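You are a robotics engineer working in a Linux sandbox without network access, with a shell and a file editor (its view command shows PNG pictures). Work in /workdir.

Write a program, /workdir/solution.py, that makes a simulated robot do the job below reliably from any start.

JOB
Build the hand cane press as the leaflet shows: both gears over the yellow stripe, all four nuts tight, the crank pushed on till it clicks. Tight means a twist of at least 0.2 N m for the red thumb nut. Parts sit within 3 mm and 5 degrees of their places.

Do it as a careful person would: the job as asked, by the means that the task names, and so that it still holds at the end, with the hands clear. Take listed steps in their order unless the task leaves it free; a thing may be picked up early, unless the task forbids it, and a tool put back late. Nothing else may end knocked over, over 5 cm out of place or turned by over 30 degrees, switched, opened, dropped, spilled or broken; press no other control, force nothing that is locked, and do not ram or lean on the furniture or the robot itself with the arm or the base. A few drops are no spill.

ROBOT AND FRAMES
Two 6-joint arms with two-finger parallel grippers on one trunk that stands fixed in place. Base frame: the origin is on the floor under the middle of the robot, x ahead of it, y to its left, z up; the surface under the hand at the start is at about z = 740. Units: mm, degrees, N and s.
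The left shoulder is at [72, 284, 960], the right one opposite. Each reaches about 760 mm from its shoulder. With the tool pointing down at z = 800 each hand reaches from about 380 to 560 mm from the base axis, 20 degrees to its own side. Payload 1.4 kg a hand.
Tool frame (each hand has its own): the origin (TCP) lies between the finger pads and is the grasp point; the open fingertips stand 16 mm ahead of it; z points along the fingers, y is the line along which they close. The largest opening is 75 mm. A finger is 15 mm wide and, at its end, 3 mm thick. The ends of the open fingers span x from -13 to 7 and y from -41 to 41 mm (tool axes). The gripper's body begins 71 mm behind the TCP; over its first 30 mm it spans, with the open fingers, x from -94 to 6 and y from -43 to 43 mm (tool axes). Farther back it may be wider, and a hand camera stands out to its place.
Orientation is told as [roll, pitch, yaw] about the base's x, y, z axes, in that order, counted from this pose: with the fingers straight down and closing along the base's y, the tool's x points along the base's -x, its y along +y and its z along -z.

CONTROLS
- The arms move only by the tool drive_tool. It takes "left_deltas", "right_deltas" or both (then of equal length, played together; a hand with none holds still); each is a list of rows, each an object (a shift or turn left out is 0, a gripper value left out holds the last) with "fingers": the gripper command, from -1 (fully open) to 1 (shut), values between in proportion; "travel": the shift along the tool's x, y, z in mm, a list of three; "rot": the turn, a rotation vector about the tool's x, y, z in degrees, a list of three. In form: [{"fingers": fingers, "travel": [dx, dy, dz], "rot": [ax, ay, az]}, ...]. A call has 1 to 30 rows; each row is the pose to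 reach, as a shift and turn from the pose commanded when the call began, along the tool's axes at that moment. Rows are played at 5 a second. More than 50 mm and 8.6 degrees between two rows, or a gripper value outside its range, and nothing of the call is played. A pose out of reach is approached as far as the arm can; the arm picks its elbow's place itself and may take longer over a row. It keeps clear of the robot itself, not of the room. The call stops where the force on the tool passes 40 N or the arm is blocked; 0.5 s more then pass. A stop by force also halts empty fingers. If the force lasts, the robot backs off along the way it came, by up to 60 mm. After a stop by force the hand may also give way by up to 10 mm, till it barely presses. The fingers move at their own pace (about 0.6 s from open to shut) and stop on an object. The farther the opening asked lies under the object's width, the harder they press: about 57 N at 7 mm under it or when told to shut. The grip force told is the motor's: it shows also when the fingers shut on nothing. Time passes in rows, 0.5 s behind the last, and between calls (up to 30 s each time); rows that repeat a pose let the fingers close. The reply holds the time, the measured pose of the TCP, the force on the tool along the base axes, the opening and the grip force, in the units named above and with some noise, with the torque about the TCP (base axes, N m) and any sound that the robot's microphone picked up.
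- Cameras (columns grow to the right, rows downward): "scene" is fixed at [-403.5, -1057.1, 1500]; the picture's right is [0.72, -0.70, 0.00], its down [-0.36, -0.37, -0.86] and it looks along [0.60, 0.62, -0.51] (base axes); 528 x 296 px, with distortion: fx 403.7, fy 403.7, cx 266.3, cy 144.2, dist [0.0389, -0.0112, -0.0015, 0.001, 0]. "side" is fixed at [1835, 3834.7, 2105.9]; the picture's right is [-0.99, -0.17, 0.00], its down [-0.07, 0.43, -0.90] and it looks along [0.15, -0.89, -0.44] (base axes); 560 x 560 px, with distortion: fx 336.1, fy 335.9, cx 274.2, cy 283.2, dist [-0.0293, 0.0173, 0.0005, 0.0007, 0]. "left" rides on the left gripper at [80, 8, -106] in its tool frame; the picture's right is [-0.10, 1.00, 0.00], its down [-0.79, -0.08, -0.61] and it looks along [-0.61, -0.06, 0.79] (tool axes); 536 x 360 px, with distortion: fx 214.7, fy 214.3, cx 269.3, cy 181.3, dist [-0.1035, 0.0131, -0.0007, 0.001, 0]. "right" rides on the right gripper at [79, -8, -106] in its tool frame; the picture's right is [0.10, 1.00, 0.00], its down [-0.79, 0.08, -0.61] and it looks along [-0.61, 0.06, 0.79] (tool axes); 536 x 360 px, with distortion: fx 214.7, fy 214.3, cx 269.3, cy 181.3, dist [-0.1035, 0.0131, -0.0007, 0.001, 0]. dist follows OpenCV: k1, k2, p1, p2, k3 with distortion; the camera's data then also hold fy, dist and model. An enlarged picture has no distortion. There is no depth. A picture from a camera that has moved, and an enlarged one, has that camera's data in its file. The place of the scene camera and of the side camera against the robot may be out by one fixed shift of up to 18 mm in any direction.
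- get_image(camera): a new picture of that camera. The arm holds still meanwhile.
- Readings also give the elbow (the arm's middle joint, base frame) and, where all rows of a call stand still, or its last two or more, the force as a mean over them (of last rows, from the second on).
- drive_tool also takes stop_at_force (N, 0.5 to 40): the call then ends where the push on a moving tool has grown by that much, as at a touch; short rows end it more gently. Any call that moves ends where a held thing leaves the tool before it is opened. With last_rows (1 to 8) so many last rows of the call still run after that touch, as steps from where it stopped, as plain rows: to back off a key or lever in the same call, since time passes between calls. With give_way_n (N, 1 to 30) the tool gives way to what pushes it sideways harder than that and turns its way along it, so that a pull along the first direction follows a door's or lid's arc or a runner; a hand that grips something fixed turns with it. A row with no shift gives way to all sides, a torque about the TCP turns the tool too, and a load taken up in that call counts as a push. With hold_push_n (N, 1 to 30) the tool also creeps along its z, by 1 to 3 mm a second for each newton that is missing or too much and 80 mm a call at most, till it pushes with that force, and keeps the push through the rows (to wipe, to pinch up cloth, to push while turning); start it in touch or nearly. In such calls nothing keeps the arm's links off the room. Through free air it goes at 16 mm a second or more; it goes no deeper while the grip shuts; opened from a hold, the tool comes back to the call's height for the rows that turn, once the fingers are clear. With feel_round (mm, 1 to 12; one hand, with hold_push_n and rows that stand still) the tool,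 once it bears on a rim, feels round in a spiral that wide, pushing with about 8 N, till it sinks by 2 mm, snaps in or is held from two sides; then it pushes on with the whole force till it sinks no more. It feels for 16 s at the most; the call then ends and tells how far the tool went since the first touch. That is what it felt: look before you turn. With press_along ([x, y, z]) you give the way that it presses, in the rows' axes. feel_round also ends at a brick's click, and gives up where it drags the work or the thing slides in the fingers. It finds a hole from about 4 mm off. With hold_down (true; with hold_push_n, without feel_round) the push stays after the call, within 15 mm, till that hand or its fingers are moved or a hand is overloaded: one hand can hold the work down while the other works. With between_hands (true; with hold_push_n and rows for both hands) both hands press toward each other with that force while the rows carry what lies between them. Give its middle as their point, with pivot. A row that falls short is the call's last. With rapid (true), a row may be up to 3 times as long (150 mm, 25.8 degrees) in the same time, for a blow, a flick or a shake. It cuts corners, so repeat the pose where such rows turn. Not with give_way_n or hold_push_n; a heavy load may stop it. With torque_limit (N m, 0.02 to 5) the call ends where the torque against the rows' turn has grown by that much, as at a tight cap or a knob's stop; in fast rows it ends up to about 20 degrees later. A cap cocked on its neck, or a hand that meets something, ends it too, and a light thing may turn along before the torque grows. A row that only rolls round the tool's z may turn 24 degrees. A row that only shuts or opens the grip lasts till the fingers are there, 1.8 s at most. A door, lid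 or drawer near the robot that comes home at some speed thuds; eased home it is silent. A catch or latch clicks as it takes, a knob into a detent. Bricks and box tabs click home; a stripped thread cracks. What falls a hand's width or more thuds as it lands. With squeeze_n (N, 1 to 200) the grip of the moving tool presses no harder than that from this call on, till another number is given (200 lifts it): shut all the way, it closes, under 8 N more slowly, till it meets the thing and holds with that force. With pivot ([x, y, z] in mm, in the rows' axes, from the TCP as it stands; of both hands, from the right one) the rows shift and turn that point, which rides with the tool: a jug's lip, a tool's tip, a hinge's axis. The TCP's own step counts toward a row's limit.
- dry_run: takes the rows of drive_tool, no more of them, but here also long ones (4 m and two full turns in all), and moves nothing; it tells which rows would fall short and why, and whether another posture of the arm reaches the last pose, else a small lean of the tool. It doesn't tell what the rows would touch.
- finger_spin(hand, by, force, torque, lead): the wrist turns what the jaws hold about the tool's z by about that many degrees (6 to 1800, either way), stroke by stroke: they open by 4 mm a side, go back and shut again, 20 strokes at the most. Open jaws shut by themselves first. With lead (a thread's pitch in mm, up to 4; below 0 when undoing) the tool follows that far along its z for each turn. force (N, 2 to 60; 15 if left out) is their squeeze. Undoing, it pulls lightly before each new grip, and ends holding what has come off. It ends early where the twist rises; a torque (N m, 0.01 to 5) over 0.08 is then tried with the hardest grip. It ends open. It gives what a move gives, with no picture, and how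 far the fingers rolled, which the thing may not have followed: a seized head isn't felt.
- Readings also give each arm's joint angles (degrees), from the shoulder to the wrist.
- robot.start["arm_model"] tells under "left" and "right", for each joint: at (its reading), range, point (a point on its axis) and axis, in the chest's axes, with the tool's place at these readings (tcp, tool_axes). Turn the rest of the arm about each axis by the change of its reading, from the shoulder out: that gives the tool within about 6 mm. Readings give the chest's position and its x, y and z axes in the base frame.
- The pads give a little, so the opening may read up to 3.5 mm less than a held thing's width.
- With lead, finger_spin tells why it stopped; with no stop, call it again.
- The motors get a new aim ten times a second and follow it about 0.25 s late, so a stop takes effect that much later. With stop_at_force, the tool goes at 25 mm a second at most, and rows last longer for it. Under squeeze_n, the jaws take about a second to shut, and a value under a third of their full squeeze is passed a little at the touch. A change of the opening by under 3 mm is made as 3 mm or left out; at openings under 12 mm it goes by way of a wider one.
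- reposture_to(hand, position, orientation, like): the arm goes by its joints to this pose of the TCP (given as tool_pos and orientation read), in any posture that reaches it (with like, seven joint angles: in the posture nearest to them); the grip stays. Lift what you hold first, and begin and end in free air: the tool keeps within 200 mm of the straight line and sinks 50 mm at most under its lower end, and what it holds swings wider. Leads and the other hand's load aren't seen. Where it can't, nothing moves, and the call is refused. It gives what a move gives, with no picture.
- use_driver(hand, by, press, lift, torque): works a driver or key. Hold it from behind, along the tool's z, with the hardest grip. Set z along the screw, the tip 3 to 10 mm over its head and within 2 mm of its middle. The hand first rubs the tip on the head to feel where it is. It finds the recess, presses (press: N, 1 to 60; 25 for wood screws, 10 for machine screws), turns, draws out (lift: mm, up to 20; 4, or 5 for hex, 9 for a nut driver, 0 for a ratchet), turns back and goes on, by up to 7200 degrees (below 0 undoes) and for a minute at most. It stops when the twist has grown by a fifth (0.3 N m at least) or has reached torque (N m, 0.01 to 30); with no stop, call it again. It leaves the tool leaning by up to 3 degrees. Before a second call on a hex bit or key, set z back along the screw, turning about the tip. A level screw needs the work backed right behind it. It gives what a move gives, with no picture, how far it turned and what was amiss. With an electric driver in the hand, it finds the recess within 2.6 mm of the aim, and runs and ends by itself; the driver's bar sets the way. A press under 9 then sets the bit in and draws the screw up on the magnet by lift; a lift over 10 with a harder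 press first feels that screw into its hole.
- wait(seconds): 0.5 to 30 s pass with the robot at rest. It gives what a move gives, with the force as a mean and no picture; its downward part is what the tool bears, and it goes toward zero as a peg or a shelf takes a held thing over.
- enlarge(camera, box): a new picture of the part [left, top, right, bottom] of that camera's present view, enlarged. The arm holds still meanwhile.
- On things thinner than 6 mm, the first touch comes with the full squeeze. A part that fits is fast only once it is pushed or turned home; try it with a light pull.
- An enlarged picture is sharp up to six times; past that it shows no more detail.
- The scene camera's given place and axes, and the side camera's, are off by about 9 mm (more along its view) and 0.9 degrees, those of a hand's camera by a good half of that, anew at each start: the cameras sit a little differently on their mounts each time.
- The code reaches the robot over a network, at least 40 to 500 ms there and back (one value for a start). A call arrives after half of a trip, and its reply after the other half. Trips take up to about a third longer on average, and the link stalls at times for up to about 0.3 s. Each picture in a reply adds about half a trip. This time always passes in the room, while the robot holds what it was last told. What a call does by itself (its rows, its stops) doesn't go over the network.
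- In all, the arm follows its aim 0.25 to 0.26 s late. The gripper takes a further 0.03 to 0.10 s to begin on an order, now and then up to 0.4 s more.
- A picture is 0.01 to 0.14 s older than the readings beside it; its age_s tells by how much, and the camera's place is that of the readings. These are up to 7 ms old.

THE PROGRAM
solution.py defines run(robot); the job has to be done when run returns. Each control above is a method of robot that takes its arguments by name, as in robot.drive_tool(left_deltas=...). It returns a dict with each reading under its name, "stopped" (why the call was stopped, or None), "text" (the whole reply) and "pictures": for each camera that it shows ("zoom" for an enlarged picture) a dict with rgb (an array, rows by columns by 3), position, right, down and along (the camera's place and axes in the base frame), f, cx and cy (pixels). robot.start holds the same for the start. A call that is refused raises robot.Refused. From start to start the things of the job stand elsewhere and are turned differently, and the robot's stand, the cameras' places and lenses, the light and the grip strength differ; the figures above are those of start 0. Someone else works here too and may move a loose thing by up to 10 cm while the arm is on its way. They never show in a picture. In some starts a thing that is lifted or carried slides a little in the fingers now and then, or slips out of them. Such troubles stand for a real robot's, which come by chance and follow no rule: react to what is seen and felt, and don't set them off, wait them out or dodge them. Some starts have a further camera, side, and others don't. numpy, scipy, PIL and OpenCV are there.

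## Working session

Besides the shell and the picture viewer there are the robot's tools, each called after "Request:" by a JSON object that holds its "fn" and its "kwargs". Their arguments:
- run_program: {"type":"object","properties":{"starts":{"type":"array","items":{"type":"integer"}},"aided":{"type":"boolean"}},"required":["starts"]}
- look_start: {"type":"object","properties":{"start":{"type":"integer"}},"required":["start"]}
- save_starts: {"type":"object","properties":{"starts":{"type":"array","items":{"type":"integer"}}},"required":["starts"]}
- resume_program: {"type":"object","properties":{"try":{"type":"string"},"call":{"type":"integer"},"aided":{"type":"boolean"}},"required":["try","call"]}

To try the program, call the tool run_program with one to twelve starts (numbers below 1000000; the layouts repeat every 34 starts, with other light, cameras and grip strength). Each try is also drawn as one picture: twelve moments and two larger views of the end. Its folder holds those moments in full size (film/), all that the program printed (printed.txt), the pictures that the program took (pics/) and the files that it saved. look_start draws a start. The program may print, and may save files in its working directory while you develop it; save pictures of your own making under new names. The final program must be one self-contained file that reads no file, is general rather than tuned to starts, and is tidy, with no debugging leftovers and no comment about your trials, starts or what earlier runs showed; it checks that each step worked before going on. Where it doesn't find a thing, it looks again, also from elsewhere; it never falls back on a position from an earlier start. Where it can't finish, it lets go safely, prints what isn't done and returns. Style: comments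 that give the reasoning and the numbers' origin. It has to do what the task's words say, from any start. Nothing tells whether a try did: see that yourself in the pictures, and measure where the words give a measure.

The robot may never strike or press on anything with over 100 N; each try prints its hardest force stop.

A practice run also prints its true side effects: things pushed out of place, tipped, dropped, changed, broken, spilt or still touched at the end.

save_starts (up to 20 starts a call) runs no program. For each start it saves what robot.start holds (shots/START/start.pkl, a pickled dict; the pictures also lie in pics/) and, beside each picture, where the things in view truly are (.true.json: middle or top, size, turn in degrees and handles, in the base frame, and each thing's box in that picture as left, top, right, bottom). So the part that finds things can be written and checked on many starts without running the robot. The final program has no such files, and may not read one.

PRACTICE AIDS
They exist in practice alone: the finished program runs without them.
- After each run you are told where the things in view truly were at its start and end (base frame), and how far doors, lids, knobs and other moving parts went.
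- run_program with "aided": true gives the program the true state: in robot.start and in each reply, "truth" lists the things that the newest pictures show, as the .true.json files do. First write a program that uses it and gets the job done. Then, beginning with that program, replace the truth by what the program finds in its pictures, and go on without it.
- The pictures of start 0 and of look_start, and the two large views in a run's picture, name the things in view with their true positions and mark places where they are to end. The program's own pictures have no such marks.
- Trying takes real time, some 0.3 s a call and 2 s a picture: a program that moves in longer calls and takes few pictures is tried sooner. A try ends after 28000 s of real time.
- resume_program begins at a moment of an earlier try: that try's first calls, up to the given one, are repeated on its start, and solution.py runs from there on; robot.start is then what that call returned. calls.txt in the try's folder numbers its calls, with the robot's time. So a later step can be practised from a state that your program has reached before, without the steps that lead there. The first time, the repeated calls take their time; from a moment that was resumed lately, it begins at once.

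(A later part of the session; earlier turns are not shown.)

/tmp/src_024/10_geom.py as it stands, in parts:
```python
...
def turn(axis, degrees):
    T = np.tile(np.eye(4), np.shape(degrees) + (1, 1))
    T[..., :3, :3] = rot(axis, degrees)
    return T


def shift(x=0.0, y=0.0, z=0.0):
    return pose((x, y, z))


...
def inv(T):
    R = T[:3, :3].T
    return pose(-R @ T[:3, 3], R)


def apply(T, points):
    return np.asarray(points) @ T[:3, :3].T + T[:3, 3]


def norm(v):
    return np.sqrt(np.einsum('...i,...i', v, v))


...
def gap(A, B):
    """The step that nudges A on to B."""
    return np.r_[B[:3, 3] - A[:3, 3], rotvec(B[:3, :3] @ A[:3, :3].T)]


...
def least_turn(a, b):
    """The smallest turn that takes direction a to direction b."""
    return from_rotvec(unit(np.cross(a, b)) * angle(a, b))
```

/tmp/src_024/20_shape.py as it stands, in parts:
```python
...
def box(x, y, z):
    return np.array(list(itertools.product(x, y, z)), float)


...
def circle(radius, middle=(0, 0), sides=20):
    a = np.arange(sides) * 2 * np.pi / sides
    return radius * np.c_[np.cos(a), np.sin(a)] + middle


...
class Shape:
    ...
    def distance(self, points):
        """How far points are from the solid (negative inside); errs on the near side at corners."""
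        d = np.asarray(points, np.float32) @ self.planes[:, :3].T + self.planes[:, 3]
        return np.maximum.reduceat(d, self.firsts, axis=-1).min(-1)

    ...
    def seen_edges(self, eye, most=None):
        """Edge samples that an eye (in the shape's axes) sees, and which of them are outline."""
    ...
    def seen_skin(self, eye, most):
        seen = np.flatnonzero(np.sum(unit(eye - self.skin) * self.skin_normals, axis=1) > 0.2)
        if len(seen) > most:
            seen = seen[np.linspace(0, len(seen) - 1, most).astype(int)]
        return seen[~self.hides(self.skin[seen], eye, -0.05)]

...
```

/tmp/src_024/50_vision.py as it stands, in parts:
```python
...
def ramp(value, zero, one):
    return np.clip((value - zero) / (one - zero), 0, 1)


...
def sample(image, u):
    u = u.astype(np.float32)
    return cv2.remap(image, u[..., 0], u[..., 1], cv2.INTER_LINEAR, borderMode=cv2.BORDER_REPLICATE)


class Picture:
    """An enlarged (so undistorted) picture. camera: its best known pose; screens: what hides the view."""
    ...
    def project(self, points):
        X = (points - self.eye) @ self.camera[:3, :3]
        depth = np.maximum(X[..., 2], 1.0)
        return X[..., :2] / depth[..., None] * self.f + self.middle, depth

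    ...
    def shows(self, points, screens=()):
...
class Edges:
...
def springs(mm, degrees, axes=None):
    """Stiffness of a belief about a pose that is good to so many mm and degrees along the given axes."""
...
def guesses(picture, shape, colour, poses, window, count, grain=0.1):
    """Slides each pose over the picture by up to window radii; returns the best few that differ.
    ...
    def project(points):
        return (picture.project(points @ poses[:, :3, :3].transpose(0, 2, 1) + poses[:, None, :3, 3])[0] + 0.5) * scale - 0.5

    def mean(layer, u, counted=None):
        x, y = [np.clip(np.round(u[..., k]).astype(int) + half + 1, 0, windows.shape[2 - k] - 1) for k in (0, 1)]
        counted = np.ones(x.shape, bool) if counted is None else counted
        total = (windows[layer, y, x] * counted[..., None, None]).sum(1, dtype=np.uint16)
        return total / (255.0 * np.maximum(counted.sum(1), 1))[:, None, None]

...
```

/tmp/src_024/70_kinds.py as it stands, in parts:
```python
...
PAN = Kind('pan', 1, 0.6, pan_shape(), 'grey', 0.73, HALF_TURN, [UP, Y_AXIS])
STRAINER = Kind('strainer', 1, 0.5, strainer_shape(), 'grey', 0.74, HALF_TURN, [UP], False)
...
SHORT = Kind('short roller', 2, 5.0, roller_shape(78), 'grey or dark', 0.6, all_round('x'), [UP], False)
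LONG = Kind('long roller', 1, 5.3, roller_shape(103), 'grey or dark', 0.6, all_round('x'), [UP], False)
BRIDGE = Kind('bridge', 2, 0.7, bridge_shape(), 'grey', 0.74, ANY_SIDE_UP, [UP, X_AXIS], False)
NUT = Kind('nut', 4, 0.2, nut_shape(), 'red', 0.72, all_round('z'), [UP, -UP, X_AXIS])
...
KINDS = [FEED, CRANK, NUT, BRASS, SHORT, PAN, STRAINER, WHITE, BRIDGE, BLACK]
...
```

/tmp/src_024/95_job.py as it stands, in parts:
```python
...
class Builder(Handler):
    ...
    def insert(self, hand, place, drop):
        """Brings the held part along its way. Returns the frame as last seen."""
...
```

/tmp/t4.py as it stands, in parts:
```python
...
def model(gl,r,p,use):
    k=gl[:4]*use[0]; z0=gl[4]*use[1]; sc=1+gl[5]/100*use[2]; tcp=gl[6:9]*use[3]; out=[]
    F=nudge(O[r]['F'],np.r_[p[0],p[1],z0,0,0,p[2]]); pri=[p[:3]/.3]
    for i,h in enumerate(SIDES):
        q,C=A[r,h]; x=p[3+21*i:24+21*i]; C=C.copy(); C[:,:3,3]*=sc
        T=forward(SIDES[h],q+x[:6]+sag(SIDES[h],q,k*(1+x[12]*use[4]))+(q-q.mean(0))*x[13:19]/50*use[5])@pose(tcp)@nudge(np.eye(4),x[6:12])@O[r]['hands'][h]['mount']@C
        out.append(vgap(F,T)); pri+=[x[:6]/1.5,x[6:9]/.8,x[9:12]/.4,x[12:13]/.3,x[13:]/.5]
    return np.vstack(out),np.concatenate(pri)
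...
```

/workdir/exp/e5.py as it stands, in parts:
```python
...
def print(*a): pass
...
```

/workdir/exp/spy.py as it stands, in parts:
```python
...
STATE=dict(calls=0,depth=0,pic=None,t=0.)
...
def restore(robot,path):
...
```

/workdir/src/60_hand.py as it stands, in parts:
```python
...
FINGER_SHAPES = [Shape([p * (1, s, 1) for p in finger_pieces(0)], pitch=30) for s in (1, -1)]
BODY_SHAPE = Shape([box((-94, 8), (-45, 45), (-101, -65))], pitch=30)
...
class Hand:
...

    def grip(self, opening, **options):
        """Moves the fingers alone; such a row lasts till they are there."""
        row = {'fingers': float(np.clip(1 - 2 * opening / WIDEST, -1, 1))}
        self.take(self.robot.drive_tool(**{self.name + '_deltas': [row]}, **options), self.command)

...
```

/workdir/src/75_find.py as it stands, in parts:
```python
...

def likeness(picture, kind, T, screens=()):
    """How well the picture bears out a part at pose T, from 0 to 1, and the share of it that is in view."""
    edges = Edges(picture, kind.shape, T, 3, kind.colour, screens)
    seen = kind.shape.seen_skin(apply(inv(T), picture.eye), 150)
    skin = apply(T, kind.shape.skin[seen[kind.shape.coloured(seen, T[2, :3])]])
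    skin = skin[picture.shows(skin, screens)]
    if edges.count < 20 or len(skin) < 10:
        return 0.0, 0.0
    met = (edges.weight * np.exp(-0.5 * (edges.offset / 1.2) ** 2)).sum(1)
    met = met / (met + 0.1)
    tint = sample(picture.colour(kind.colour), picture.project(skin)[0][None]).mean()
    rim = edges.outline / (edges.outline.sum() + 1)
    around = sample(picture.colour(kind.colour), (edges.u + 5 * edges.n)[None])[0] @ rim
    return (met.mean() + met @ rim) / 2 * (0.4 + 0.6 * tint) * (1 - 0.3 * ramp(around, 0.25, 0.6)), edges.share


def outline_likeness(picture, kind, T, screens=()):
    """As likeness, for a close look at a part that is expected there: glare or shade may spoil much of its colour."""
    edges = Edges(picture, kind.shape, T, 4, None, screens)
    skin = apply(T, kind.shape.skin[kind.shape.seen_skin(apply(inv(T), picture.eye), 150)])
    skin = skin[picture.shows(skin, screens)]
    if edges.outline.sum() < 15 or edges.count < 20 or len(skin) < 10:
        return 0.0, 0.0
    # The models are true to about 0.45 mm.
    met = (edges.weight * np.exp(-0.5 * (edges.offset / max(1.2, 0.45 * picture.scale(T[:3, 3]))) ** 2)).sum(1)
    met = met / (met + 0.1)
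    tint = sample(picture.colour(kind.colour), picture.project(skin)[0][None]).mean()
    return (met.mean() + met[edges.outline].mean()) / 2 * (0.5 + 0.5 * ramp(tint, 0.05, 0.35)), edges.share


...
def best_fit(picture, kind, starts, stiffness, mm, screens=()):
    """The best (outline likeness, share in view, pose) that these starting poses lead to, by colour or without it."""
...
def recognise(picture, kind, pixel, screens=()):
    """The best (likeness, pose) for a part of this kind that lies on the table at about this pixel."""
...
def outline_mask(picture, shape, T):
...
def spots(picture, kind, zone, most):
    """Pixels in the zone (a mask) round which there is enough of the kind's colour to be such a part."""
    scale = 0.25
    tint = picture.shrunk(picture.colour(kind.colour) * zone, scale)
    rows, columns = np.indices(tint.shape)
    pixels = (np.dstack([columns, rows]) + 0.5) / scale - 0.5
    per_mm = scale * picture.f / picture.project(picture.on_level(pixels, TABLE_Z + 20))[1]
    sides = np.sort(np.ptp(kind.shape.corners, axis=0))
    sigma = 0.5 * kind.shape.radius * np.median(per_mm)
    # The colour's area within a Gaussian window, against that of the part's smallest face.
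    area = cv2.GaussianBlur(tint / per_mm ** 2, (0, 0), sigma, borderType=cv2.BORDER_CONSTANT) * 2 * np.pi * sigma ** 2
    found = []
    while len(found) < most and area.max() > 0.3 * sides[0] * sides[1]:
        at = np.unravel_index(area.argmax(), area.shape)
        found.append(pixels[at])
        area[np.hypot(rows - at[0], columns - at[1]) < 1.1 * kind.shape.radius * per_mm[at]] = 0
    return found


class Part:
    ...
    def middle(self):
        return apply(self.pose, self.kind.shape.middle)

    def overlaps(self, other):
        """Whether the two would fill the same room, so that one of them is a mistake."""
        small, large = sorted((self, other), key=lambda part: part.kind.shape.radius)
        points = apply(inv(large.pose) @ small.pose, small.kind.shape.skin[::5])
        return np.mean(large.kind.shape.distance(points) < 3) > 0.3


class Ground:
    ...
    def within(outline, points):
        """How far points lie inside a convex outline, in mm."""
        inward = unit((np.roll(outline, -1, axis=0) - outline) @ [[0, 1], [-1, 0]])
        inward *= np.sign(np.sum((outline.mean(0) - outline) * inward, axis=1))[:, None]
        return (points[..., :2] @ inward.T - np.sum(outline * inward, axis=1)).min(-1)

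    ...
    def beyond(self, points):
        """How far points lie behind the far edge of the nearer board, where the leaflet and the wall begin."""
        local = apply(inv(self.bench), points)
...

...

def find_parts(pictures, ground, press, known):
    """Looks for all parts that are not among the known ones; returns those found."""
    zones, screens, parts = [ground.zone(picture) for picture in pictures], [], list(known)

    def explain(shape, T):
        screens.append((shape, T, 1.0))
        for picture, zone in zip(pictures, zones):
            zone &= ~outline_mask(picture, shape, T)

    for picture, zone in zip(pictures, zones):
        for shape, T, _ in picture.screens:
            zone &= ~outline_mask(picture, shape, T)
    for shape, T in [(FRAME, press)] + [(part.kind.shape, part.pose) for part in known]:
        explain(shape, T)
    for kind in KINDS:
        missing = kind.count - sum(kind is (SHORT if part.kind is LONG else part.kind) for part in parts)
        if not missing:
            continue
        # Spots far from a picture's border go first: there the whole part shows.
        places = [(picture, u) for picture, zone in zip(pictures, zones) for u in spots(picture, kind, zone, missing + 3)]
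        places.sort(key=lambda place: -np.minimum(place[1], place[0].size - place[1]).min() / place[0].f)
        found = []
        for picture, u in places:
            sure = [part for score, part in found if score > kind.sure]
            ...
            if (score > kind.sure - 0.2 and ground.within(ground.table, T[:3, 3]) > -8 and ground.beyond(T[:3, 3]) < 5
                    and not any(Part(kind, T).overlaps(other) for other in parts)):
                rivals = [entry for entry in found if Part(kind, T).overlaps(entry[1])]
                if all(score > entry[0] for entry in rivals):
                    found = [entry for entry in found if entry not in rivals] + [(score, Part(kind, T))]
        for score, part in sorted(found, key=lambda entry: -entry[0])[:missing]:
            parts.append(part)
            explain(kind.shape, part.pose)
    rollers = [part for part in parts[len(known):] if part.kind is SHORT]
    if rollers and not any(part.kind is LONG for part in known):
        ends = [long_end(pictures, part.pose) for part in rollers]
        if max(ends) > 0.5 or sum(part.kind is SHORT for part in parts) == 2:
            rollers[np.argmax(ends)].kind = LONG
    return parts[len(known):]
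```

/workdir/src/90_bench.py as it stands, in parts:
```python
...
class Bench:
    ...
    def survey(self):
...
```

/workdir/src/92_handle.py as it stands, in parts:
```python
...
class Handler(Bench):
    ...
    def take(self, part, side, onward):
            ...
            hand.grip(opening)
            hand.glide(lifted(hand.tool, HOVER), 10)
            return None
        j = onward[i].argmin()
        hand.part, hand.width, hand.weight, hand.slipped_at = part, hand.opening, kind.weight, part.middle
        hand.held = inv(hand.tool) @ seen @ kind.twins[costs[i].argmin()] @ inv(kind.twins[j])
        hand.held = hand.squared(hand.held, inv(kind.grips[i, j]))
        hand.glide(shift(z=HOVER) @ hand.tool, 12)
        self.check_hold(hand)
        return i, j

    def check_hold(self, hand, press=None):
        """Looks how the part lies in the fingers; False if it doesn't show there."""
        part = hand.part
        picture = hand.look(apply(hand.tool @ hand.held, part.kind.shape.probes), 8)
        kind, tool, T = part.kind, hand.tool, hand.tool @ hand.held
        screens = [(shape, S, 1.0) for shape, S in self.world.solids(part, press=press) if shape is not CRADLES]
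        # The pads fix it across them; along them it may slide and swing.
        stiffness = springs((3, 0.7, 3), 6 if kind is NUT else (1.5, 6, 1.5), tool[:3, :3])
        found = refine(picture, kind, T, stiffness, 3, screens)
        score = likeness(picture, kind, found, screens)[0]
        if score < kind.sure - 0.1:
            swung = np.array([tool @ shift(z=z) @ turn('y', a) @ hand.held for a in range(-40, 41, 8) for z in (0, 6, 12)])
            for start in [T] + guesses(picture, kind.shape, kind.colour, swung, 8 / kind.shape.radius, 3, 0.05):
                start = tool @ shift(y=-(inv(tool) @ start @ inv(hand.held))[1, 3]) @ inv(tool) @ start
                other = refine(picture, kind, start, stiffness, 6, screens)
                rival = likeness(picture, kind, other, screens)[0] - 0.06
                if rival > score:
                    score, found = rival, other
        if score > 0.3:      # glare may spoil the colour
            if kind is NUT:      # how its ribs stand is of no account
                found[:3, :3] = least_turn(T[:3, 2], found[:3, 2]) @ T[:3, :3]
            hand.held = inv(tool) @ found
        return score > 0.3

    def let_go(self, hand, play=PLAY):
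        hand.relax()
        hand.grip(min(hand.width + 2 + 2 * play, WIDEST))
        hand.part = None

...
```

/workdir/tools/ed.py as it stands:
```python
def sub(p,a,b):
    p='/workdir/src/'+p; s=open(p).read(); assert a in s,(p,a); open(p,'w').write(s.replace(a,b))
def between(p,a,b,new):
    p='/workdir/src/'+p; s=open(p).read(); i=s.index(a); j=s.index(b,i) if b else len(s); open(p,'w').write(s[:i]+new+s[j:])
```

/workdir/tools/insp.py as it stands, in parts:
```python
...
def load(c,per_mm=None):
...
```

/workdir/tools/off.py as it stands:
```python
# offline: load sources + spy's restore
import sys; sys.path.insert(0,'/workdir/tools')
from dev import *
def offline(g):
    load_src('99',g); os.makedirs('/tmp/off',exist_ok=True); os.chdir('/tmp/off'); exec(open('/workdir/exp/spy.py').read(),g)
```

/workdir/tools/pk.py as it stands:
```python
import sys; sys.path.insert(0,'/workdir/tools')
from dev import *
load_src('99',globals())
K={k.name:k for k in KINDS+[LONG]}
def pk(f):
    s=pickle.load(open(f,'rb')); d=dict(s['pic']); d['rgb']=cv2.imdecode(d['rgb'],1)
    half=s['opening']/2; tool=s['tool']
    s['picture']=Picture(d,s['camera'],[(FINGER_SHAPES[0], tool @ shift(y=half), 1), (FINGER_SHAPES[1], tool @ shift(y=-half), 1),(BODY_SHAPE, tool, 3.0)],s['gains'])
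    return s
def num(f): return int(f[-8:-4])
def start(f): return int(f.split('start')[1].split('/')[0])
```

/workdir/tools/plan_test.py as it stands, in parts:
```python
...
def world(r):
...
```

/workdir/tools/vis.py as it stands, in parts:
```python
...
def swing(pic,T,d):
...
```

View /workdir/view/a.png

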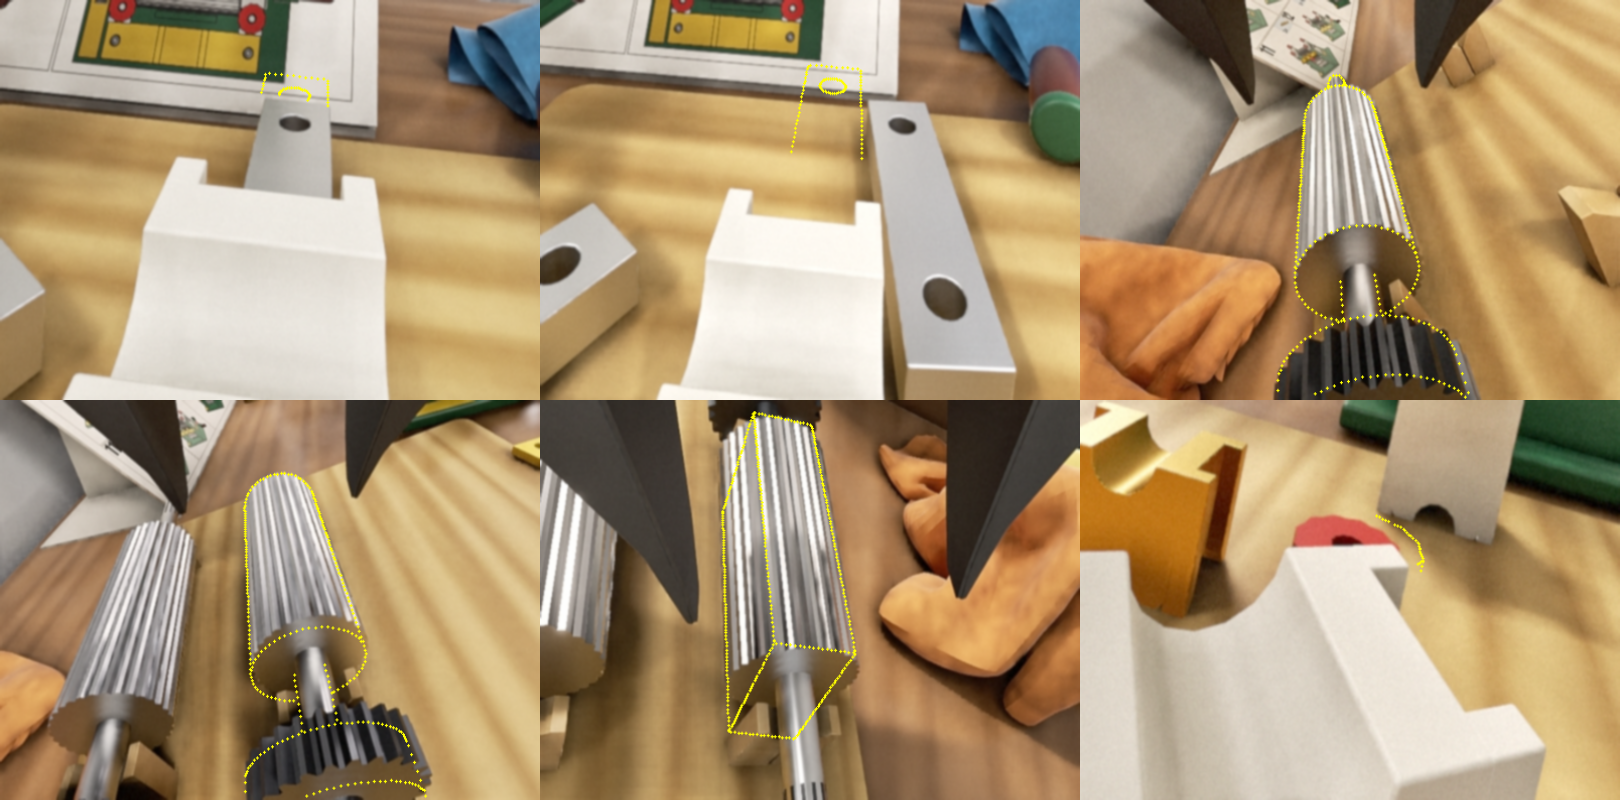

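```bash
cd /workdir; cat > /tmp/e3.py <<'EOF'
import sys; sys.path.insert(0,'/workdir/tools')
from ed import *
between('75_find.py','    for kind in KINDS:\n        missing','    rollers = [part for part in parts[len(known):]','''    # First the sure matches of all kinds, so that no weak one takes the spot of another kind's part.
    tried = {kind: [] for kind in KINDS}
    for doubt, kind in itertools.product((0, 0.1, 0.2), KINDS):
        missing = kind.count - sum(kind is (SHORT if part.kind is LONG else part.kind) for part in parts)
        if missing and doubt != 0.1:
            tried[kind] += candidates(pictures, zones, kind, missing, screens, tried[kind])
        for score, part, _ in sorted(tried[kind], key=lambda entry: -entry[0]):
            if (missing and score > kind.sure - doubt and ground.within(ground.table, part.middle) > -8
                    and ground.beyond(part.middle) < 5 and not any(part.overlaps(other) for other in parts)):
                parts.append(part)
                explain(kind.shape, part.pose)
                missing -= 1
''')
sub('75_find.py','''def find_parts(''','''def candidates(pictures, zones, kind, missing, screens, tried):
    """(score, part, spot) for the spots in the zones that haven't been tried, till enough of them are sure."""
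    # Spots far from a picture's border go first: there the whole part shows.
    places = [(picture, u) for picture, zone in zip(pictures, zones) for u in spots(picture, kind, zone, missing + 3)]
    places.sort(key=lambda place: -np.minimum(place[1], place[0].size - place[1]).min() / place[0].f)
    found, sure = [], []
    for picture, u in places:
        if len(sure) >= missing:
            break
        if (any(spot[0] is picture and norm(spot[1] - u) < 8 for _, _, spot in tried)
                or any(outline_mask(picture, kind.shape, part.pose)[int(u[1]), int(u[0])] for part in sure)):
            continue
        score, T = recognise(picture, kind, u, screens)
        found.append((score, Part(kind, T), (picture, u)))
        if score > kind.sure and not any(found[-1][1].overlaps(part) for part in sure):
            sure.append(found[-1][1])
    return found


def find_parts(''')
EOF
python3 /tmp/e3.py; ls tools; cat > tools/survey_test.py <<'EOF'
# offline survey on the saved overview pictures of runs: survey_test.py 024_start5 ...
import sys; sys.path.insert(0,'/workdir/tools')
from off import *
offline(globals())
for r in sys.argv[1:]:
    d=f'/workdir/runs/{r}'; job=restore(None,d+'/ck/survey.pkl'); n=STATE['calls']; pics=[]
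    for f in sorted(glob.glob(d+'/ov/*.pkl')):
        if int(f[-8:-4])>n: break
        s=pickle.load(open(f,'rb'))
        if s['where']!='overview' or len(pics)>=10: continue
        p=dict(s['pic']); p['rgb']=cv2.imdecode(p['rgb'],1); h=s['opening']/2; tool=s['tool']
        P_=Picture(p,s['camera'],[(FINGER_SHAPES[0], tool @ shift(y=h), 1), (FINGER_SHAPES[1], tool @ shift(y=-h), 1),(BODY_SHAPE, tool, 3.0)],job.hands[s['side']].gains); P_.fits={}; P_.n=0; pics.append(P_)
    SC={}; _c=globals().get('_c0') or candidates; _c0=_c
    def candidates(*a):
        r=_c(*a)
        for s,p,_ in r: SC[p]=s
        return r
    t=time.process_time(); found=find_parts(pics,job.world.ground,job.world.press,[]); old=job.world.parts
    new=[f'{p.kind.name}{p.middle[:2].round()}' for p in found if not any(o.kind is p.kind and norm(o.middle-p.middle)<12 for o in old)]
    gone=[f'{p.kind.name}{p.middle[:2].round()}' for p in old if not any(o.kind is p.kind and norm(o.middle-p.middle)<12 for o in found)]
    print(r,len(pics),len(found),len(old),f't{time.process_time()-t:.0f}','NEW',new,'GONE',gone,'weak',[f'{p.kind.name}{SC[p]:.2f}' for p in found if SC[p]<p.kind.sure],flush=True)
EOF
grep -n "^import\|^from" tools/dev.py; (python3 tools/survey_test.py 024_start{1,2,3,4,5} > /tmp/a0 2>&1 & python3 tools/survey_test.py 024_start{9,10,12,17,21} > /tmp/a1 2>&1; wait); cat /tmp/a0 /tmp/a1
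```

```text
build.sh
dev.py
ed.py
fake.py
fr.py
held.py
insp.py
kin.py
lg.sh
mkheld.py
mkinsp.py
mont.py
off.py
ov.py
ovs.py
partsP.py
pk.py
plan_test.py
sum.py
survey_test.py
truth.py
vis.py
1:import sys,pickle,glob,time,os
4:from mont import mont
5:import numpy as np, cv2
024_start1 10 18 18 t15 NEW [] GONE [] weak ['brass block0.54']
024_start2 10 18 18 t13 NEW [] GONE [] weak ['crank0.56', 'black block0.68', 'bridge0.58']
024_start3 10 17 18 t12 NEW ['short roller[605. 399.]'] GONE ['long roller[607. 387.]', 'short roller[511. 432.]'] weak ['nut0.69']
024_start4 10 18 18 t9 NEW [] GONE [] weak ['brass block0.68', 'brass block0.60', 'nut0.56']
024_start5 10 18 18 t17 NEW ['pan[504. 351.]', 'long roller[684. 320.]'] GONE ['long roller[501. 350.]', 'pan[696. 322.]'] weak ['brass block0.64', 'black block0.71', 'black block0.70', 'nut0.57']
024_start9 10 18 18 t17 NEW ['pan[489. 358.]', 'long roller[672. 329.]'] GONE ['long roller[487. 357.]', 'pan[680. 330.]'] weak ['feed plate0.59', 'white block0.56']
024_start10 10 18 18 t13 NEW [] GONE [] weak ['brass block0.67', 'brass block0.63']
024_start12 10 18 18 t12 NEW ['pan[641. 284.]'] GONE ['pan[445. 307.]'] weak ['brass block0.58', 'long roller0.41']
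024_start17 10 18 18 t18 NEW [] GONE [] weak ['crank0.56', 'brass block0.66', 'brass block0.61', 'pan0.72', 'long roller0.59']
024_start21 10 18 18 t10 NEW [] GONE [] weak ['white block0.68', 'bridge0.69']
```

```bash
cd /workdir; cat > /tmp/t_s.py <<'EOF'
exec(open('/workdir/tools/survey_test.py').read().split('for r in sys.argv')[0])
for r in sys.argv[1:]:
    d=f'/workdir/runs/{r}'; job=restore(None,d+'/ck/survey.pkl'); n=STATE['calls']; pics=[]
    for f in sorted(glob.glob(d+'/ov/*.pkl')):
        if int(f[-8:-4])>n: break
        s=pickle.load(open(f,'rb'))
        if s['where']!='overview' or len(pics)>=10: continue
        p=dict(s['pic']); p['rgb']=cv2.imdecode(p['rgb'],1); h=s['opening']/2; tool=s['tool']
        P_=Picture(p,s['camera'],[(FINGER_SHAPES[0], tool @ shift(y=h), 1), (FINGER_SHAPES[1], tool @ shift(y=-h), 1),(BODY_SHAPE, tool, 3.0)],job.hands[s['side']].gains); P_.fits={}; P_.n=0; pics.append(P_)
    _c=globals().get('_c0') or candidates; _c0=_c; out=[]; ims=[]
    def candidates(*a):
        res=_c(*a)
        for s,p,(pic,u) in res:
            if p.kind in (SHORT,PAN,STRAINER,BRIDGE) and s>0.38:
                T=p.pose; sk=apply(T,p.kind.shape.skin[p.kind.shape.seen_skin(apply(inv(T),pic.eye),300)]); sk=sk[pic.shows(sk)]; u=pic.project(sk)[0][None]
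                g=norm(np.concatenate([sample(pic.gx,u),sample(pic.gy,u)],-1)/np.tile(sample(pic.rgb,u)+25,2))[0]
                out.append(f'{p.kind.name[:4]}{p.middle[:2].round().astype(int).tolist()} {s:.2f}/{outline_likeness(pic,p.kind,T)[0]:.2f} c{np.median(g):.2f}')
                if p.kind is SHORT:
                    im=(255*np.clip(pic.rgb/255,0,1)**0.8).astype(np.uint8); S=p.kind.shape
                    k,_=S.seen_edges(apply(inv(T),pic.eye)); X=apply(T,S.points[k]); U=pic.project(X)[0]; im=cv2.resize(im,None,fx=2,fy=2,interpolation=cv2.INTER_CUBIC)
                    for a_,b_ in (U*2+.5).round().astype(int): cv2.circle(im,(int(a_),int(b_)),1,(255,255,0),-1)
                    c=(U.min(0)+U.max(0)); R=int(np.ptp(U,axis=0).max()*1.3); im=cv2.getRectSubPix(im,(2*R,2*R),tuple(map(float,c))); im=cv2.resize(im[::-1,::-1],(400,400),interpolation=cv2.INTER_AREA); cv2.putText(im,f'{r[9:]} {s:.2f}',(5,25),0,.8,(255,0,255),2); ims.append(im)
        return res
    find_parts(pics,job.world.ground,job.world.press,[]); print(r,' | '.join(out)); pickle.dump(ims,open(f'/tmp/ims_{r}.pkl','wb'))
EOF
(python3 /tmp/t_s.py 024_start{3,5} > /tmp/a0 2>&1 & python3 /tmp/t_s.py 024_start{12,17} > /tmp/a1 2>&1; wait); cat /tmp/a0 /tmp/a1; python3 - <<'EOF'
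import pickle,numpy as np,cv2
ims=sum([pickle.load(open(f'/tmp/ims_024_start{s}.pkl','rb')) for s in (3,12,17)],[])[:12]
while len(ims)%4: ims.append(ims[0]*0)
cv2.imwrite('/workdir/view/a.png',np.vstack([np.hstack(ims[i:i+4]) for i in range(0,len(ims),4)])[...,::-1])
EOF
```

```text
024_start3 shor[605, 399] 0.68/0.76 c0.12 | shor[606, 401] 0.47/0.67 c0.13 | pan[514, 441] 0.65/0.71 c0.06 | pan[543, 317] 0.42/0.60 c0.05 | pan[626, -258] 0.38/0.55 c0.06 | pan[715, 408] 0.74/0.77 c0.12 | stra[519, 447] 0.42/0.71 c0.04 | stra[543, 306] 0.79/0.85 c0.08 | brid[665, -38] 0.70/0.71 c0.08 | brid[632, -124] 0.82/0.84 c0.01 | brid[727, -101] 0.50/0.56 c0.15 | brid[665, -38] 0.70/0.71 c0.08 | brid[698, 499] 0.55/0.60 c0.14 | brid[665, -41] 0.76/0.77 c0.08
024_start5 shor[595, 313] 0.71/0.78 c0.16 | shor[595, 313] 0.73/0.79 c0.16 | shor[594, 315] 0.65/0.74 c0.19 | pan[414, -385] 0.41/0.57 c0.01 | pan[504, 351] 0.77/0.82 c0.06 | stra[715, 376] 0.40/0.61 c0.15 | stra[721, 314] 0.42/0.65 c0.14 | stra[703, 321] 0.44/0.68 c0.23 | stra[714, 335] 0.42/0.64 c0.13 | stra[533, 220] 0.79/0.86 c0.11 | brid[676, -123] 0.52/0.55 c0.04 | brid[646, -241] 0.84/0.86 c0.01 | brid[689, 302] 0.47/0.65 c0.20 | brid[679, 325] 0.54/0.70 c0.19 | brid[678, 410] 0.56/0.66 c0.17 | brid[691, 341] 0.48/0.64 c0.17 | brid[678, 336] 0.46/0.64 c0.21 | brid[665, -123] 0.64/0.65 c0.07 | brid[729, -171] 0.53/0.59 c0.07 | brid[695, 306] 0.54/0.70 c0.18 | brid[688, 325] 0.54/0.69 c0.18 | brid[693, 292] 0.47/0.62 c0.19 | brid[717, 257] 0.42/0.55 c0.19 | brid[665, -122] 0.75/0.76 c0.07 | shor[682, 332] 0.64/0.77 c0.13
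024_start12 shor[537, 270] 0.66/0.76 c0.14 | shor[537, 271] 0.67/0.76 c0.15 | shor[539, 270] 0.51/0.60 c0.14 | shor[545, 271] 0.55/0.67 c0.17 | shor[632, 296] 0.41/0.72 c0.16 | shor[545, 271] 0.54/0.67 c0.17 | pan[569, -167] 0.45/0.58 c0.06 | pan[641, 284] 0.74/0.76 c0.16 | stra[450, 303] 0.41/0.73 c0.03 | stra[447, 314] 0.48/0.73 c0.04 | stra[475, 177] 0.79/0.87 c0.10 | brid[598, -239] 0.46/0.56 c0.02 | brid[471, 304] 0.38/0.53 c0.06 | brid[463, 332] 0.42/0.56 c0.06 | brid[616, -238] 0.77/0.79 c0.03 | brid[466, 321] 0.47/0.60 c0.05 | brid[617, -162] 0.82/0.79 c0.01
024_start17 shor[609, 245] 0.61/0.78 c0.12 | shor[611, 246] 0.54/0.74 c0.14 | shor[617, 247] 0.56/0.66 c0.17 | pan[466, 373] 0.72/0.78 c0.04 | pan[720, 256] 0.72/0.76 c0.19 | pan[727, 228] 0.46/0.57 c0.17 | pan[711, 290] 0.47/0.57 c0.20 | pan[532, -203] 0.54/0.63 c0.05 | pan[542, 148] 0.43/0.58 c0.09 | pan[704, 276] 0.46/0.55 c0.14 | pan[716, 244] 0.66/0.72 c0.19 | pan[547, 157] 0.45/0.64 c0.07 | pan[534, 174] 0.40/0.55 c0.10 | pan[339, 95] 0.44/0.65 c0.01 | pan[611, -205] 0.41/0.54 c0.10 | pan[634, 503] 0.39/0.52 c0.07 | pan[621, -191] 0.54/0.66 c0.06 | pan[340, 50] 0.51/0.67 c0.01 | pan[731, 309] 0.40/0.68 c0.13 | pan[603, -192] 0.51/0.62 c0.05 | pan[715, -163] 0.41/0.52 c0.03 | pan[645, -223] 0.50/0.65 c0.09 | stra[470, 373] 0.46/0.71 c0.02 | stra[755, 241] 0.43/0.66 c0.14 | stra[759, 228] 0.40/0.57 c0.13 | stra[751, 273] 0.43/0.60 c0.11 | stra[546, 155] 0.79/0.87 c0.10 | brid[709, 238] 0.51/0.68 c0.20 | brid[667, -265] 0.83/0.84 c0.01 | brid[711, 237] 0.53/0.69 c0.20 | brid[712, 274] 0.50/0.68 c0.17 | brid[666, -190] 0.59/0.54 c0.09 | brid[719, 223] 0.43/0.58 c0.21 | brid[701, 303] 0.44/0.55 c0.24 | brid[793, -224] 0.48/0.56 c0.11 | brid[699, 251] 0.53/0.70 c0.20 | brid[714, 215] 0.46/0.61 c0.17 | brid[706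, 313] 0.45/0.62 c0.15 | brid[666, -190] 0.74/0.70 c0.06 | shor[698, 262] 0.59/0.75 c0.14 | shor[697, 263] 0.57/0.76 c0.15 | shor[700, 265] 0.39/0.70 c0.16
```

View /workdir/view/a.png

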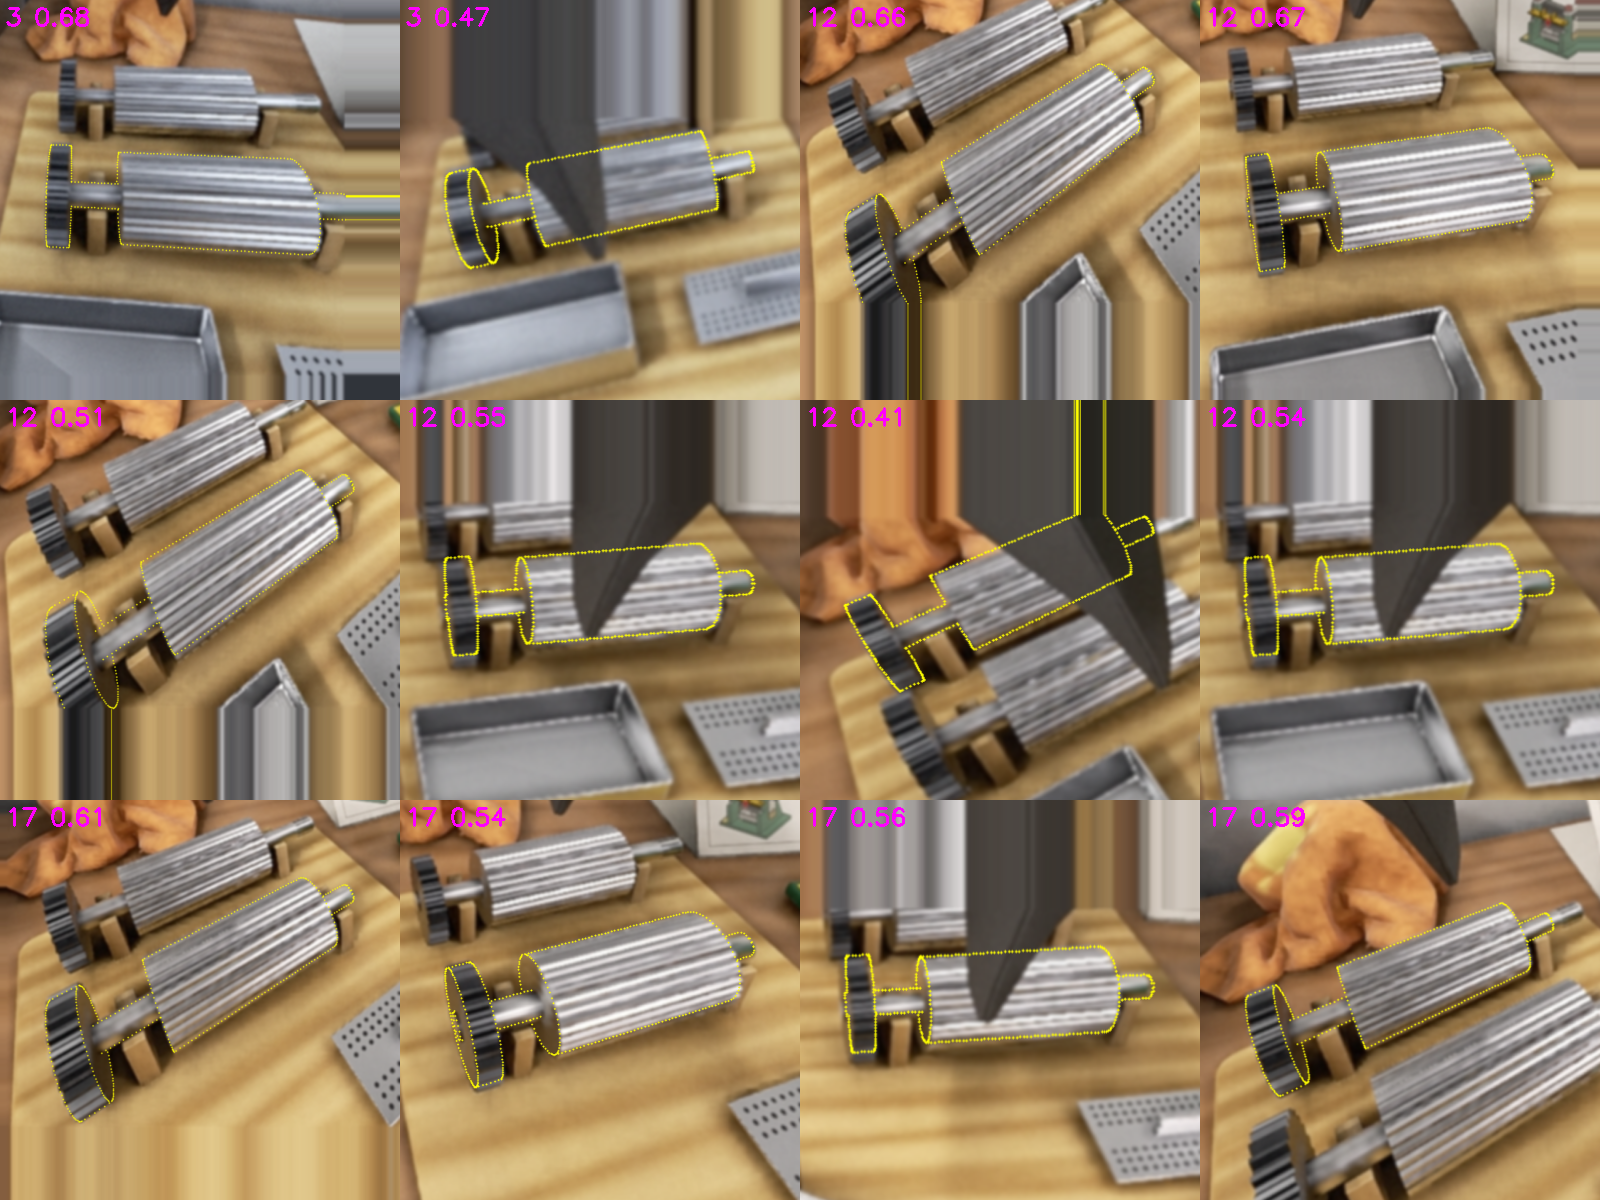

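```bash
cd /workdir; cat > /tmp/e3.py <<'EOF'
import sys; sys.path.insert(0,'/workdir/tools')
from ed import *
between('75_find.py','def candidates(','def find_parts(','')
between('75_find.py','    # First the sure matches','    rollers = [part for part in parts[len(known):]','''
    def possible(part):
        return (ground.within(ground.table, part.middle) > -8 and ground.beyond(part.middle) < 5
                and not any(part.overlaps(other) for other in parts))

    # First the sure matches of all kinds, so that no weak one takes the spot of another kind's part.
    tried = {kind: [] for kind in KINDS}
    for doubt, kind in itertools.product((0, 0.1, 0.2), KINDS):
        for _ in range(kind.count - sum(kind is (SHORT if part.kind is LONG else part.kind) for part in parts)):
            # Spots far from a picture's border go first: there the whole part shows.
            places = [(picture, u) for picture, zone in zip(pictures, zones) for u in spots(picture, kind, zone, 4)]
            places.sort(key=lambda place: -np.minimum(place[1], place[0].size - place[1]).min() / place[0].f)
            for picture, u in places:
                if not any(other is picture and norm(spot - u) < 12 for _, _, other, spot in tried[kind]):
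                    score, T = recognise(picture, kind, u, screens)
                    tried[kind].append((score, Part(kind, T), picture, u))
                    if score > kind.sure and possible(Part(kind, T)):
                        break
            fits = [entry for entry in tried[kind] if entry[0] > kind.sure - doubt and possible(entry[1])]
            if not fits:
                break
            parts.append(max(fits, key=lambda entry: entry[0])[1])
            explain(kind.shape, parts[-1].pose)
''')
sub('75_find.py',"< 1.1 * kind.shape.radius * per_mm[at]]","< 0.7 * np.sqrt(sides[1] * sides[2]) * per_mm[at]]")
sub('75_find.py','''    return (met.mean() + met @ rim) / 2 * (0.4 + 0.6 * tint) * (1 - 0.3 * ramp(around, 0.25, 0.6)), edges.share
''','''    score = (met.mean() + met @ rim) / 2 * (0.4 + 0.6 * tint) * (1 - 0.3 * ramp(around, 0.25, 0.6))
    return score * smoothness(picture, kind, skin), edges.share
''')
sub('75_find.py',"* (0.5 + 0.5 * ramp(tint, 0.05, 0.35)), edges.share","* ramp(tint, -0.25, 0.35) * smoothness(picture, kind, skin), edges.share")
sub('75_find.py','''def likeness(''','''def smoothness(picture, kind, skin):
    """Lowers the likeness of a part of plain steel on a striped patch: a roller's flutes offer edges to any model."""
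    if not kind.shape.shiny:
        return 1.0
    u = picture.project(skin)[0][None]
    level = sample(picture.rgb, u) + 25
    return 1 - 0.4 * ramp(np.median(np.hypot(norm(sample(picture.gx, u) / level), norm(sample(picture.gy, u) / level))), 0.08, 0.14)


def likeness(''')
EOF
python3 /tmp/e3.py; python3 - <<'EOF'
s=open('/workdir/tools/survey_test.py').read()
i=s.index('    SC={}'); j=s.index('    t=time')
s=s[:i]+'''    SC={}; _c=globals().get('_c0') or recognise; _c0=_c
    def recognise(*a):
        r=_c(*a); SC[id(r[1])]=r[0]; return r
'''+s[j:]
s=s.replace('SC[p]','SC[id(p.pose)]')
open('/workdir/tools/survey_test.py','w').write(s)
EOF
(python3 tools/survey_test.py 024_start{1,2,3,4,5} > /tmp/a0 2>&1 & python3 tools/survey_test.py 024_start{9,10,12,17,21} > /tmp/a1 2>&1; wait); cat /tmp/a0 /tmp/a1
```

```text
024_start1 10 18 18 t14 NEW [] GONE [] weak ['brass block0.57']
024_start2 10 18 18 t11 NEW [] GONE [] weak ['crank0.56', 'bridge0.72', 'black block0.68']
024_start3 10 18 18 t16 NEW ['short roller[607. 398.]', 'long roller[694. 403.]', 'pan[515. 440.]'] GONE ['long roller[607. 387.]', 'short roller[511. 432.]', 'pan[715. 408.]'] weak ['nut0.69', 'pan0.69']
024_start4 10 18 18 t11 NEW [] GONE [] weak ['brass block0.68', 'brass block0.61', 'nut0.56']
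024_start5 10 18 18 t14 NEW ['long roller[682. 321.]', 'pan[504. 351.]'] GONE ['long roller[501. 350.]', 'pan[696. 322.]'] weak ['brass block0.64', 'black block0.71', 'black block0.70', 'nut0.57']
024_start9 10 18 18 t18 NEW ['long roller[672. 329.]', 'pan[489. 358.]'] GONE ['long roller[487. 357.]', 'pan[680. 330.]'] weak ['feed plate0.59', 'white block0.56']
024_start10 10 18 18 t13 NEW [] GONE [] weak ['brass block0.67', 'brass block0.63']
024_start12 10 18 18 t9 NEW [] GONE [] weak ['brass block0.58']
024_start17 10 18 18 t24 NEW [] GONE [] weak ['crank0.56', 'brass block0.66', 'brass block0.61', 'long roller0.59', 'pan0.72']
024_start21 10 18 18 t12 NEW [] GONE [] weak ['white block0.68', 'bridge0.70', 'bridge0.69']
```

```bash
cd /workdir; cat > /tmp/e4.py <<'EOF'
import sys; sys.path.insert(0,'/workdir/tools')
from ed import *
between('92_handle.py','    def check_hold(','    def let_go(','''    def check_hold(self, hand, press=None, mm=1.0):
        """Looks how the part lies in the fingers, expecting it within so many mm. False if it doesn't show there."""
        kind, held = hand.part.kind, hand.held
        picture = hand.look(apply(hand.tool @ held, kind.shape.probes), 8)
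        tool, screens = hand.tool, self.world.screens(hand.part, press)

        def fitted(starts, mm):
            # The pads fix it across them; along them it may slide and swing.
            stiffness = springs((mm, 0.7, mm), 2 * mm if kind is NUT else (1.5, 2 * mm, 1.5), tool[:3, :3])
            score, _, T = best_fit(picture, kind, starts, stiffness, 2 + mm, screens)
            return score * hand.touches(kind.shape, inv(tool) @ T), T

        score, found = fitted([tool @ held], mm)
        if score < GOOD_FIT:
            swung = np.array([tool @ shift(z=z) @ turn('y', a) @ held for a in range(-40, 41, 8) for z in (0, 6, 12)])
            starts = guesses(picture, kind.shape, kind.colour, swung, 8 / kind.shape.radius, 3, 0.05)
            starts = [tool @ shift(y=-(inv(tool) @ T @ inv(held))[1, 3]) @ inv(tool) @ T for T in starts]
            for rival, other in [fitted([T], 3) for T in starts + [tool @ shift(x=x) @ held for x in (-5, 0, 5)]]:
                if rival - 0.05 > score:
                    score, found = rival - 0.05, other
        if score > 0.45:
            if kind is NUT:      # how its ribs stand is of no account
                found[:3, :3] = least_turn(tool[:3, :3] @ held[:3, 2], found[:3, 2]) @ tool[:3, :3] @ held[:3, :3]
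            hand.held = inv(tool) @ found
        return score > 0.45

''')
sub('92_handle.py','''        self.check_hold(hand)
        return i, j''','''        self.check_hold(hand, mm=3)
        return i, j''')
sub('60_hand.py','''    def grip(self, opening''','''    def touches(self, shape, held):
        """Whether both pads would bear on a part that lay so in the hand."""
        pads = [box((-12, -6, 0, 6), [side * self.opening / 2], (-6, 0, 5, 10, 15)) for side in (1, -1)]
        return all(shape.distance(apply(inv(held), pad)).min() < 2.5 for pad in pads)

    def grip(self, opening''')
EOF
python3 /tmp/e4.py; cat > tools/hold_test.py <<'EOF'
import sys; sys.path.insert(0,'/workdir/tools')
from pk import *
import pk as M
class H(Hand):
    def __init__(s): pass
    tool=property(lambda s:s.s['tool']); opening=property(lambda s:s.s['opening'])
    def look(s,*a): return s.s['picture']
SC=[]; _b=M.best_fit
def b(*a,**k):
    r=_b(*a,**k); SC.append(r[0]); return r
M.best_fit=b
class W:
    def screens(s,*a): return []
job=Handler.__new__(Handler); job.world=W()
for r in sys.argv[2:]:
    d=f'/workdir/runs/{r}'; eps=[]
    for l in open(d+'/log.txt'):
        w=l.split()
        if len(w)>2 and w[1]=='take' and w[2]!='->': eps.append([])
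        if len(w)>2 and w[1]=='check_hold' and w[2]!='->' and eps: eps[-1].append(int(w[0])+1)
    for ep in eps:
        if not ep: continue
        h=H(); out=[]; old=[]
        for k,n in enumerate(ep[:7]):
            h.s=pk(f'{d}/ov/{n:04d}.pkl')
            if k==0:
                if sys.argv[1]!='all' and sys.argv[1] not in h.s['kind']: break
                h.held=h.s['held']; h.part=Part(K[h.s['kind']],None); h0=h.held
            SC.clear(); before=h.held; ok=job.check_hold(h,None,3 if k==0 else 1); g=gap(before,h.held)
            if k==0: h0=h.held
            out.append(f"{SC[0]:.2f}"+(f"/{max(SC[1:]):.2f}" if len(SC)>1 and max(SC[1:])>SC[0]+.05 else '')+('' if ok else 'X')+(f" d{norm(g[:3]):.1f},{norm(g[3:]):.0f}" if norm(g[:3])>1 or norm(g[3:])>2.5 else ''))
        else: print(r[9:],ep[0],h.part.kind.name[:5],' | '.join(out),'SUM',gap(h0,h.held).round(1).tolist(),flush=True)
EOF
(python3 tools/hold_test.py nut 024_start{1,2,3} > /tmp/a0 2>&1 & python3 tools/hold_test.py nut 024_start{10,12,17} > /tmp/a1 2>&1; wait); cat /tmp/a0 /tmp/a1
```

```text
1 824 nut 0.88 d1.2,1 | 0.88 | 0.89 | 0.87 SUM [0.1, 0.0, -0.3, -0.1, 0.4, 0.0]
1 961 nut 0.90 | 0.88 | 0.90 | 0.90 SUM [-0.3, 0.0, 0.2, 0.0, 0.1, -0.0]
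1 1119 nut 0.90 | 0.90 | 0.89 | 0.90 | 0.90 | 0.90 SUM [-0.2, 0.0, -0.0, -0.1, -0.8, 0.1]
1 1250 nut 0.84 d2.4,0 | 0.89 | 0.90 | 0.89 | 0.88 SUM [-0.0, 0.0, -0.0, -0.1, -0.0, 0.0]
2 435 nut 0.88 d1.5,2 | 0.89 | 0.90 | 0.88 | 0.89 SUM [-0.1, 0.0, -0.0, 0.1, -0.2, -0.2]
2 716 nut 0.91 d1.9,1 | 0.90 d2.1,1 | 0.90 d1.4,0 | 0.87 SUM [0.2, 0.2, 2.4, 0.1, 0.1, -0.1]
2 1087 nut 0.88 d2.5,2 | 0.88 d2.9,1 SUM [2.2, 0.0, 1.9, -1.0, 0.5, -0.8]
2 1102 nut 0.89 d4.2,2 | 0.89 | 0.88 | 0.86 d2.8,0 SUM [0.8, 0.2, -1.9, -0.3, 0.2, 0.4]
3 62 nut 0.88 | 0.87 d2.8,1 SUM [0.2, -0.0, 2.8, 0.3, -0.6, -0.0]
3 369 nut 0.88 d1.5,0 | 0.87 | 0.89 | 0.84 SUM [-0.5, -0.0, 0.5, 0.4, 0.2, -0.2]
3 658 nut 0.88 | 0.89 | 0.82 | 0.83 | 0.85 | 0.87 | 0.82 SUM [-0.2, -0.0, 0.1, -0.1, -0.6, 0.2]
3 757 nut 0.85 d7.0,3 | 0.87 | 0.87 | 0.86 | 0.87 | 0.84 | 0.86 SUM [-0.8, -0.6, 1.4, 0.6, -0.2, -0.7]
3 1196 nut 0.86 d1.7,1 | 0.86 | 0.88 | 0.87 SUM [-0.2, 0.0, 0.4, -0.2, 0.2, 0.1]
3 1493 nut 0.90 d1.8,1 | 0.87 | 0.83 | 0.89 | 0.88 SUM [0.0, -0.2, -0.5, -0.2, -0.5, 0.4]
10 758 nut 0.89 | 0.79 | 0.80 | 0.78 SUM [-0.2, 0.0, 0.2, -0.0, -0.0, 0.0]
10 927 nut 0.90 d3.1,2 | 0.90 | 0.90 | 0.84 d2.6,0 SUM [0.9, 0.6, -2.4, -0.4, 0.2, 0.5]
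10 1095 nut 0.85 d1.6,1 | 0.74 | 0.87 | 0.76 | 0.75 | 0.77 | 0.77 SUM [-0.0, -0.0, 0.1, 0.2, 0.1, -0.1]
10 1407 nut 0.90 d4.8,1 | 0.90 | 0.90 | 0.90 | 0.70/0.76 d4.2,7 SUM [-3.0, -0.5, 4.8, -2.2, 5.9, 2.8]
12 621 nut 0.87 d1.9,0 | 0.89 | 0.88 | 0.88 SUM [0.0, 0.0, -0.0, -0.4, 0.3, 0.1]
12 738 nut 0.90 d1.7,0 | 0.89 | 0.89 | 0.89 SUM [0.1, -0.0, -0.1, 0.1, 0.2, -0.1]
12 882 nut 0.90 d1.4,1 | 0.90 | 0.88 | 0.88 SUM [-0.1, 0.0, 0.1, -0.3, -0.1, 0.2]
12 1006 nut 0.86 d1.1,0 | 0.87 | 0.88 | 0.87 | 0.81 SUM [-0.1, -0.1, 0.0, 0.1, -0.0, -0.1]
17 836 nut 0.88 d1.4,0 | 0.87 | 0.87 | 0.87 SUM [0.1, 0.0, -0.2, -0.3, 0.9, 0.1]
17 950 nut 0.87 d2.6,1 | 0.87 | 0.88 | 0.87 SUM [-0.0, -0.0, 0.0, 0.0, -0.4, -0.0]
17 1088 nut 0.89 | 0.89 | 0.89 | 0.89 | 0.88 | 0.87 | 0.88 SUM [0.2, 0.0, -0.5, -0.1, 0.9, 0.1]
17 1336 nut 0.90 | 0.90 | 0.87 | 0.88 | 0.89 | 0.88 SUM [-0.1, 0.0, 0.0, -0.0, -0.2, 0.0]
```

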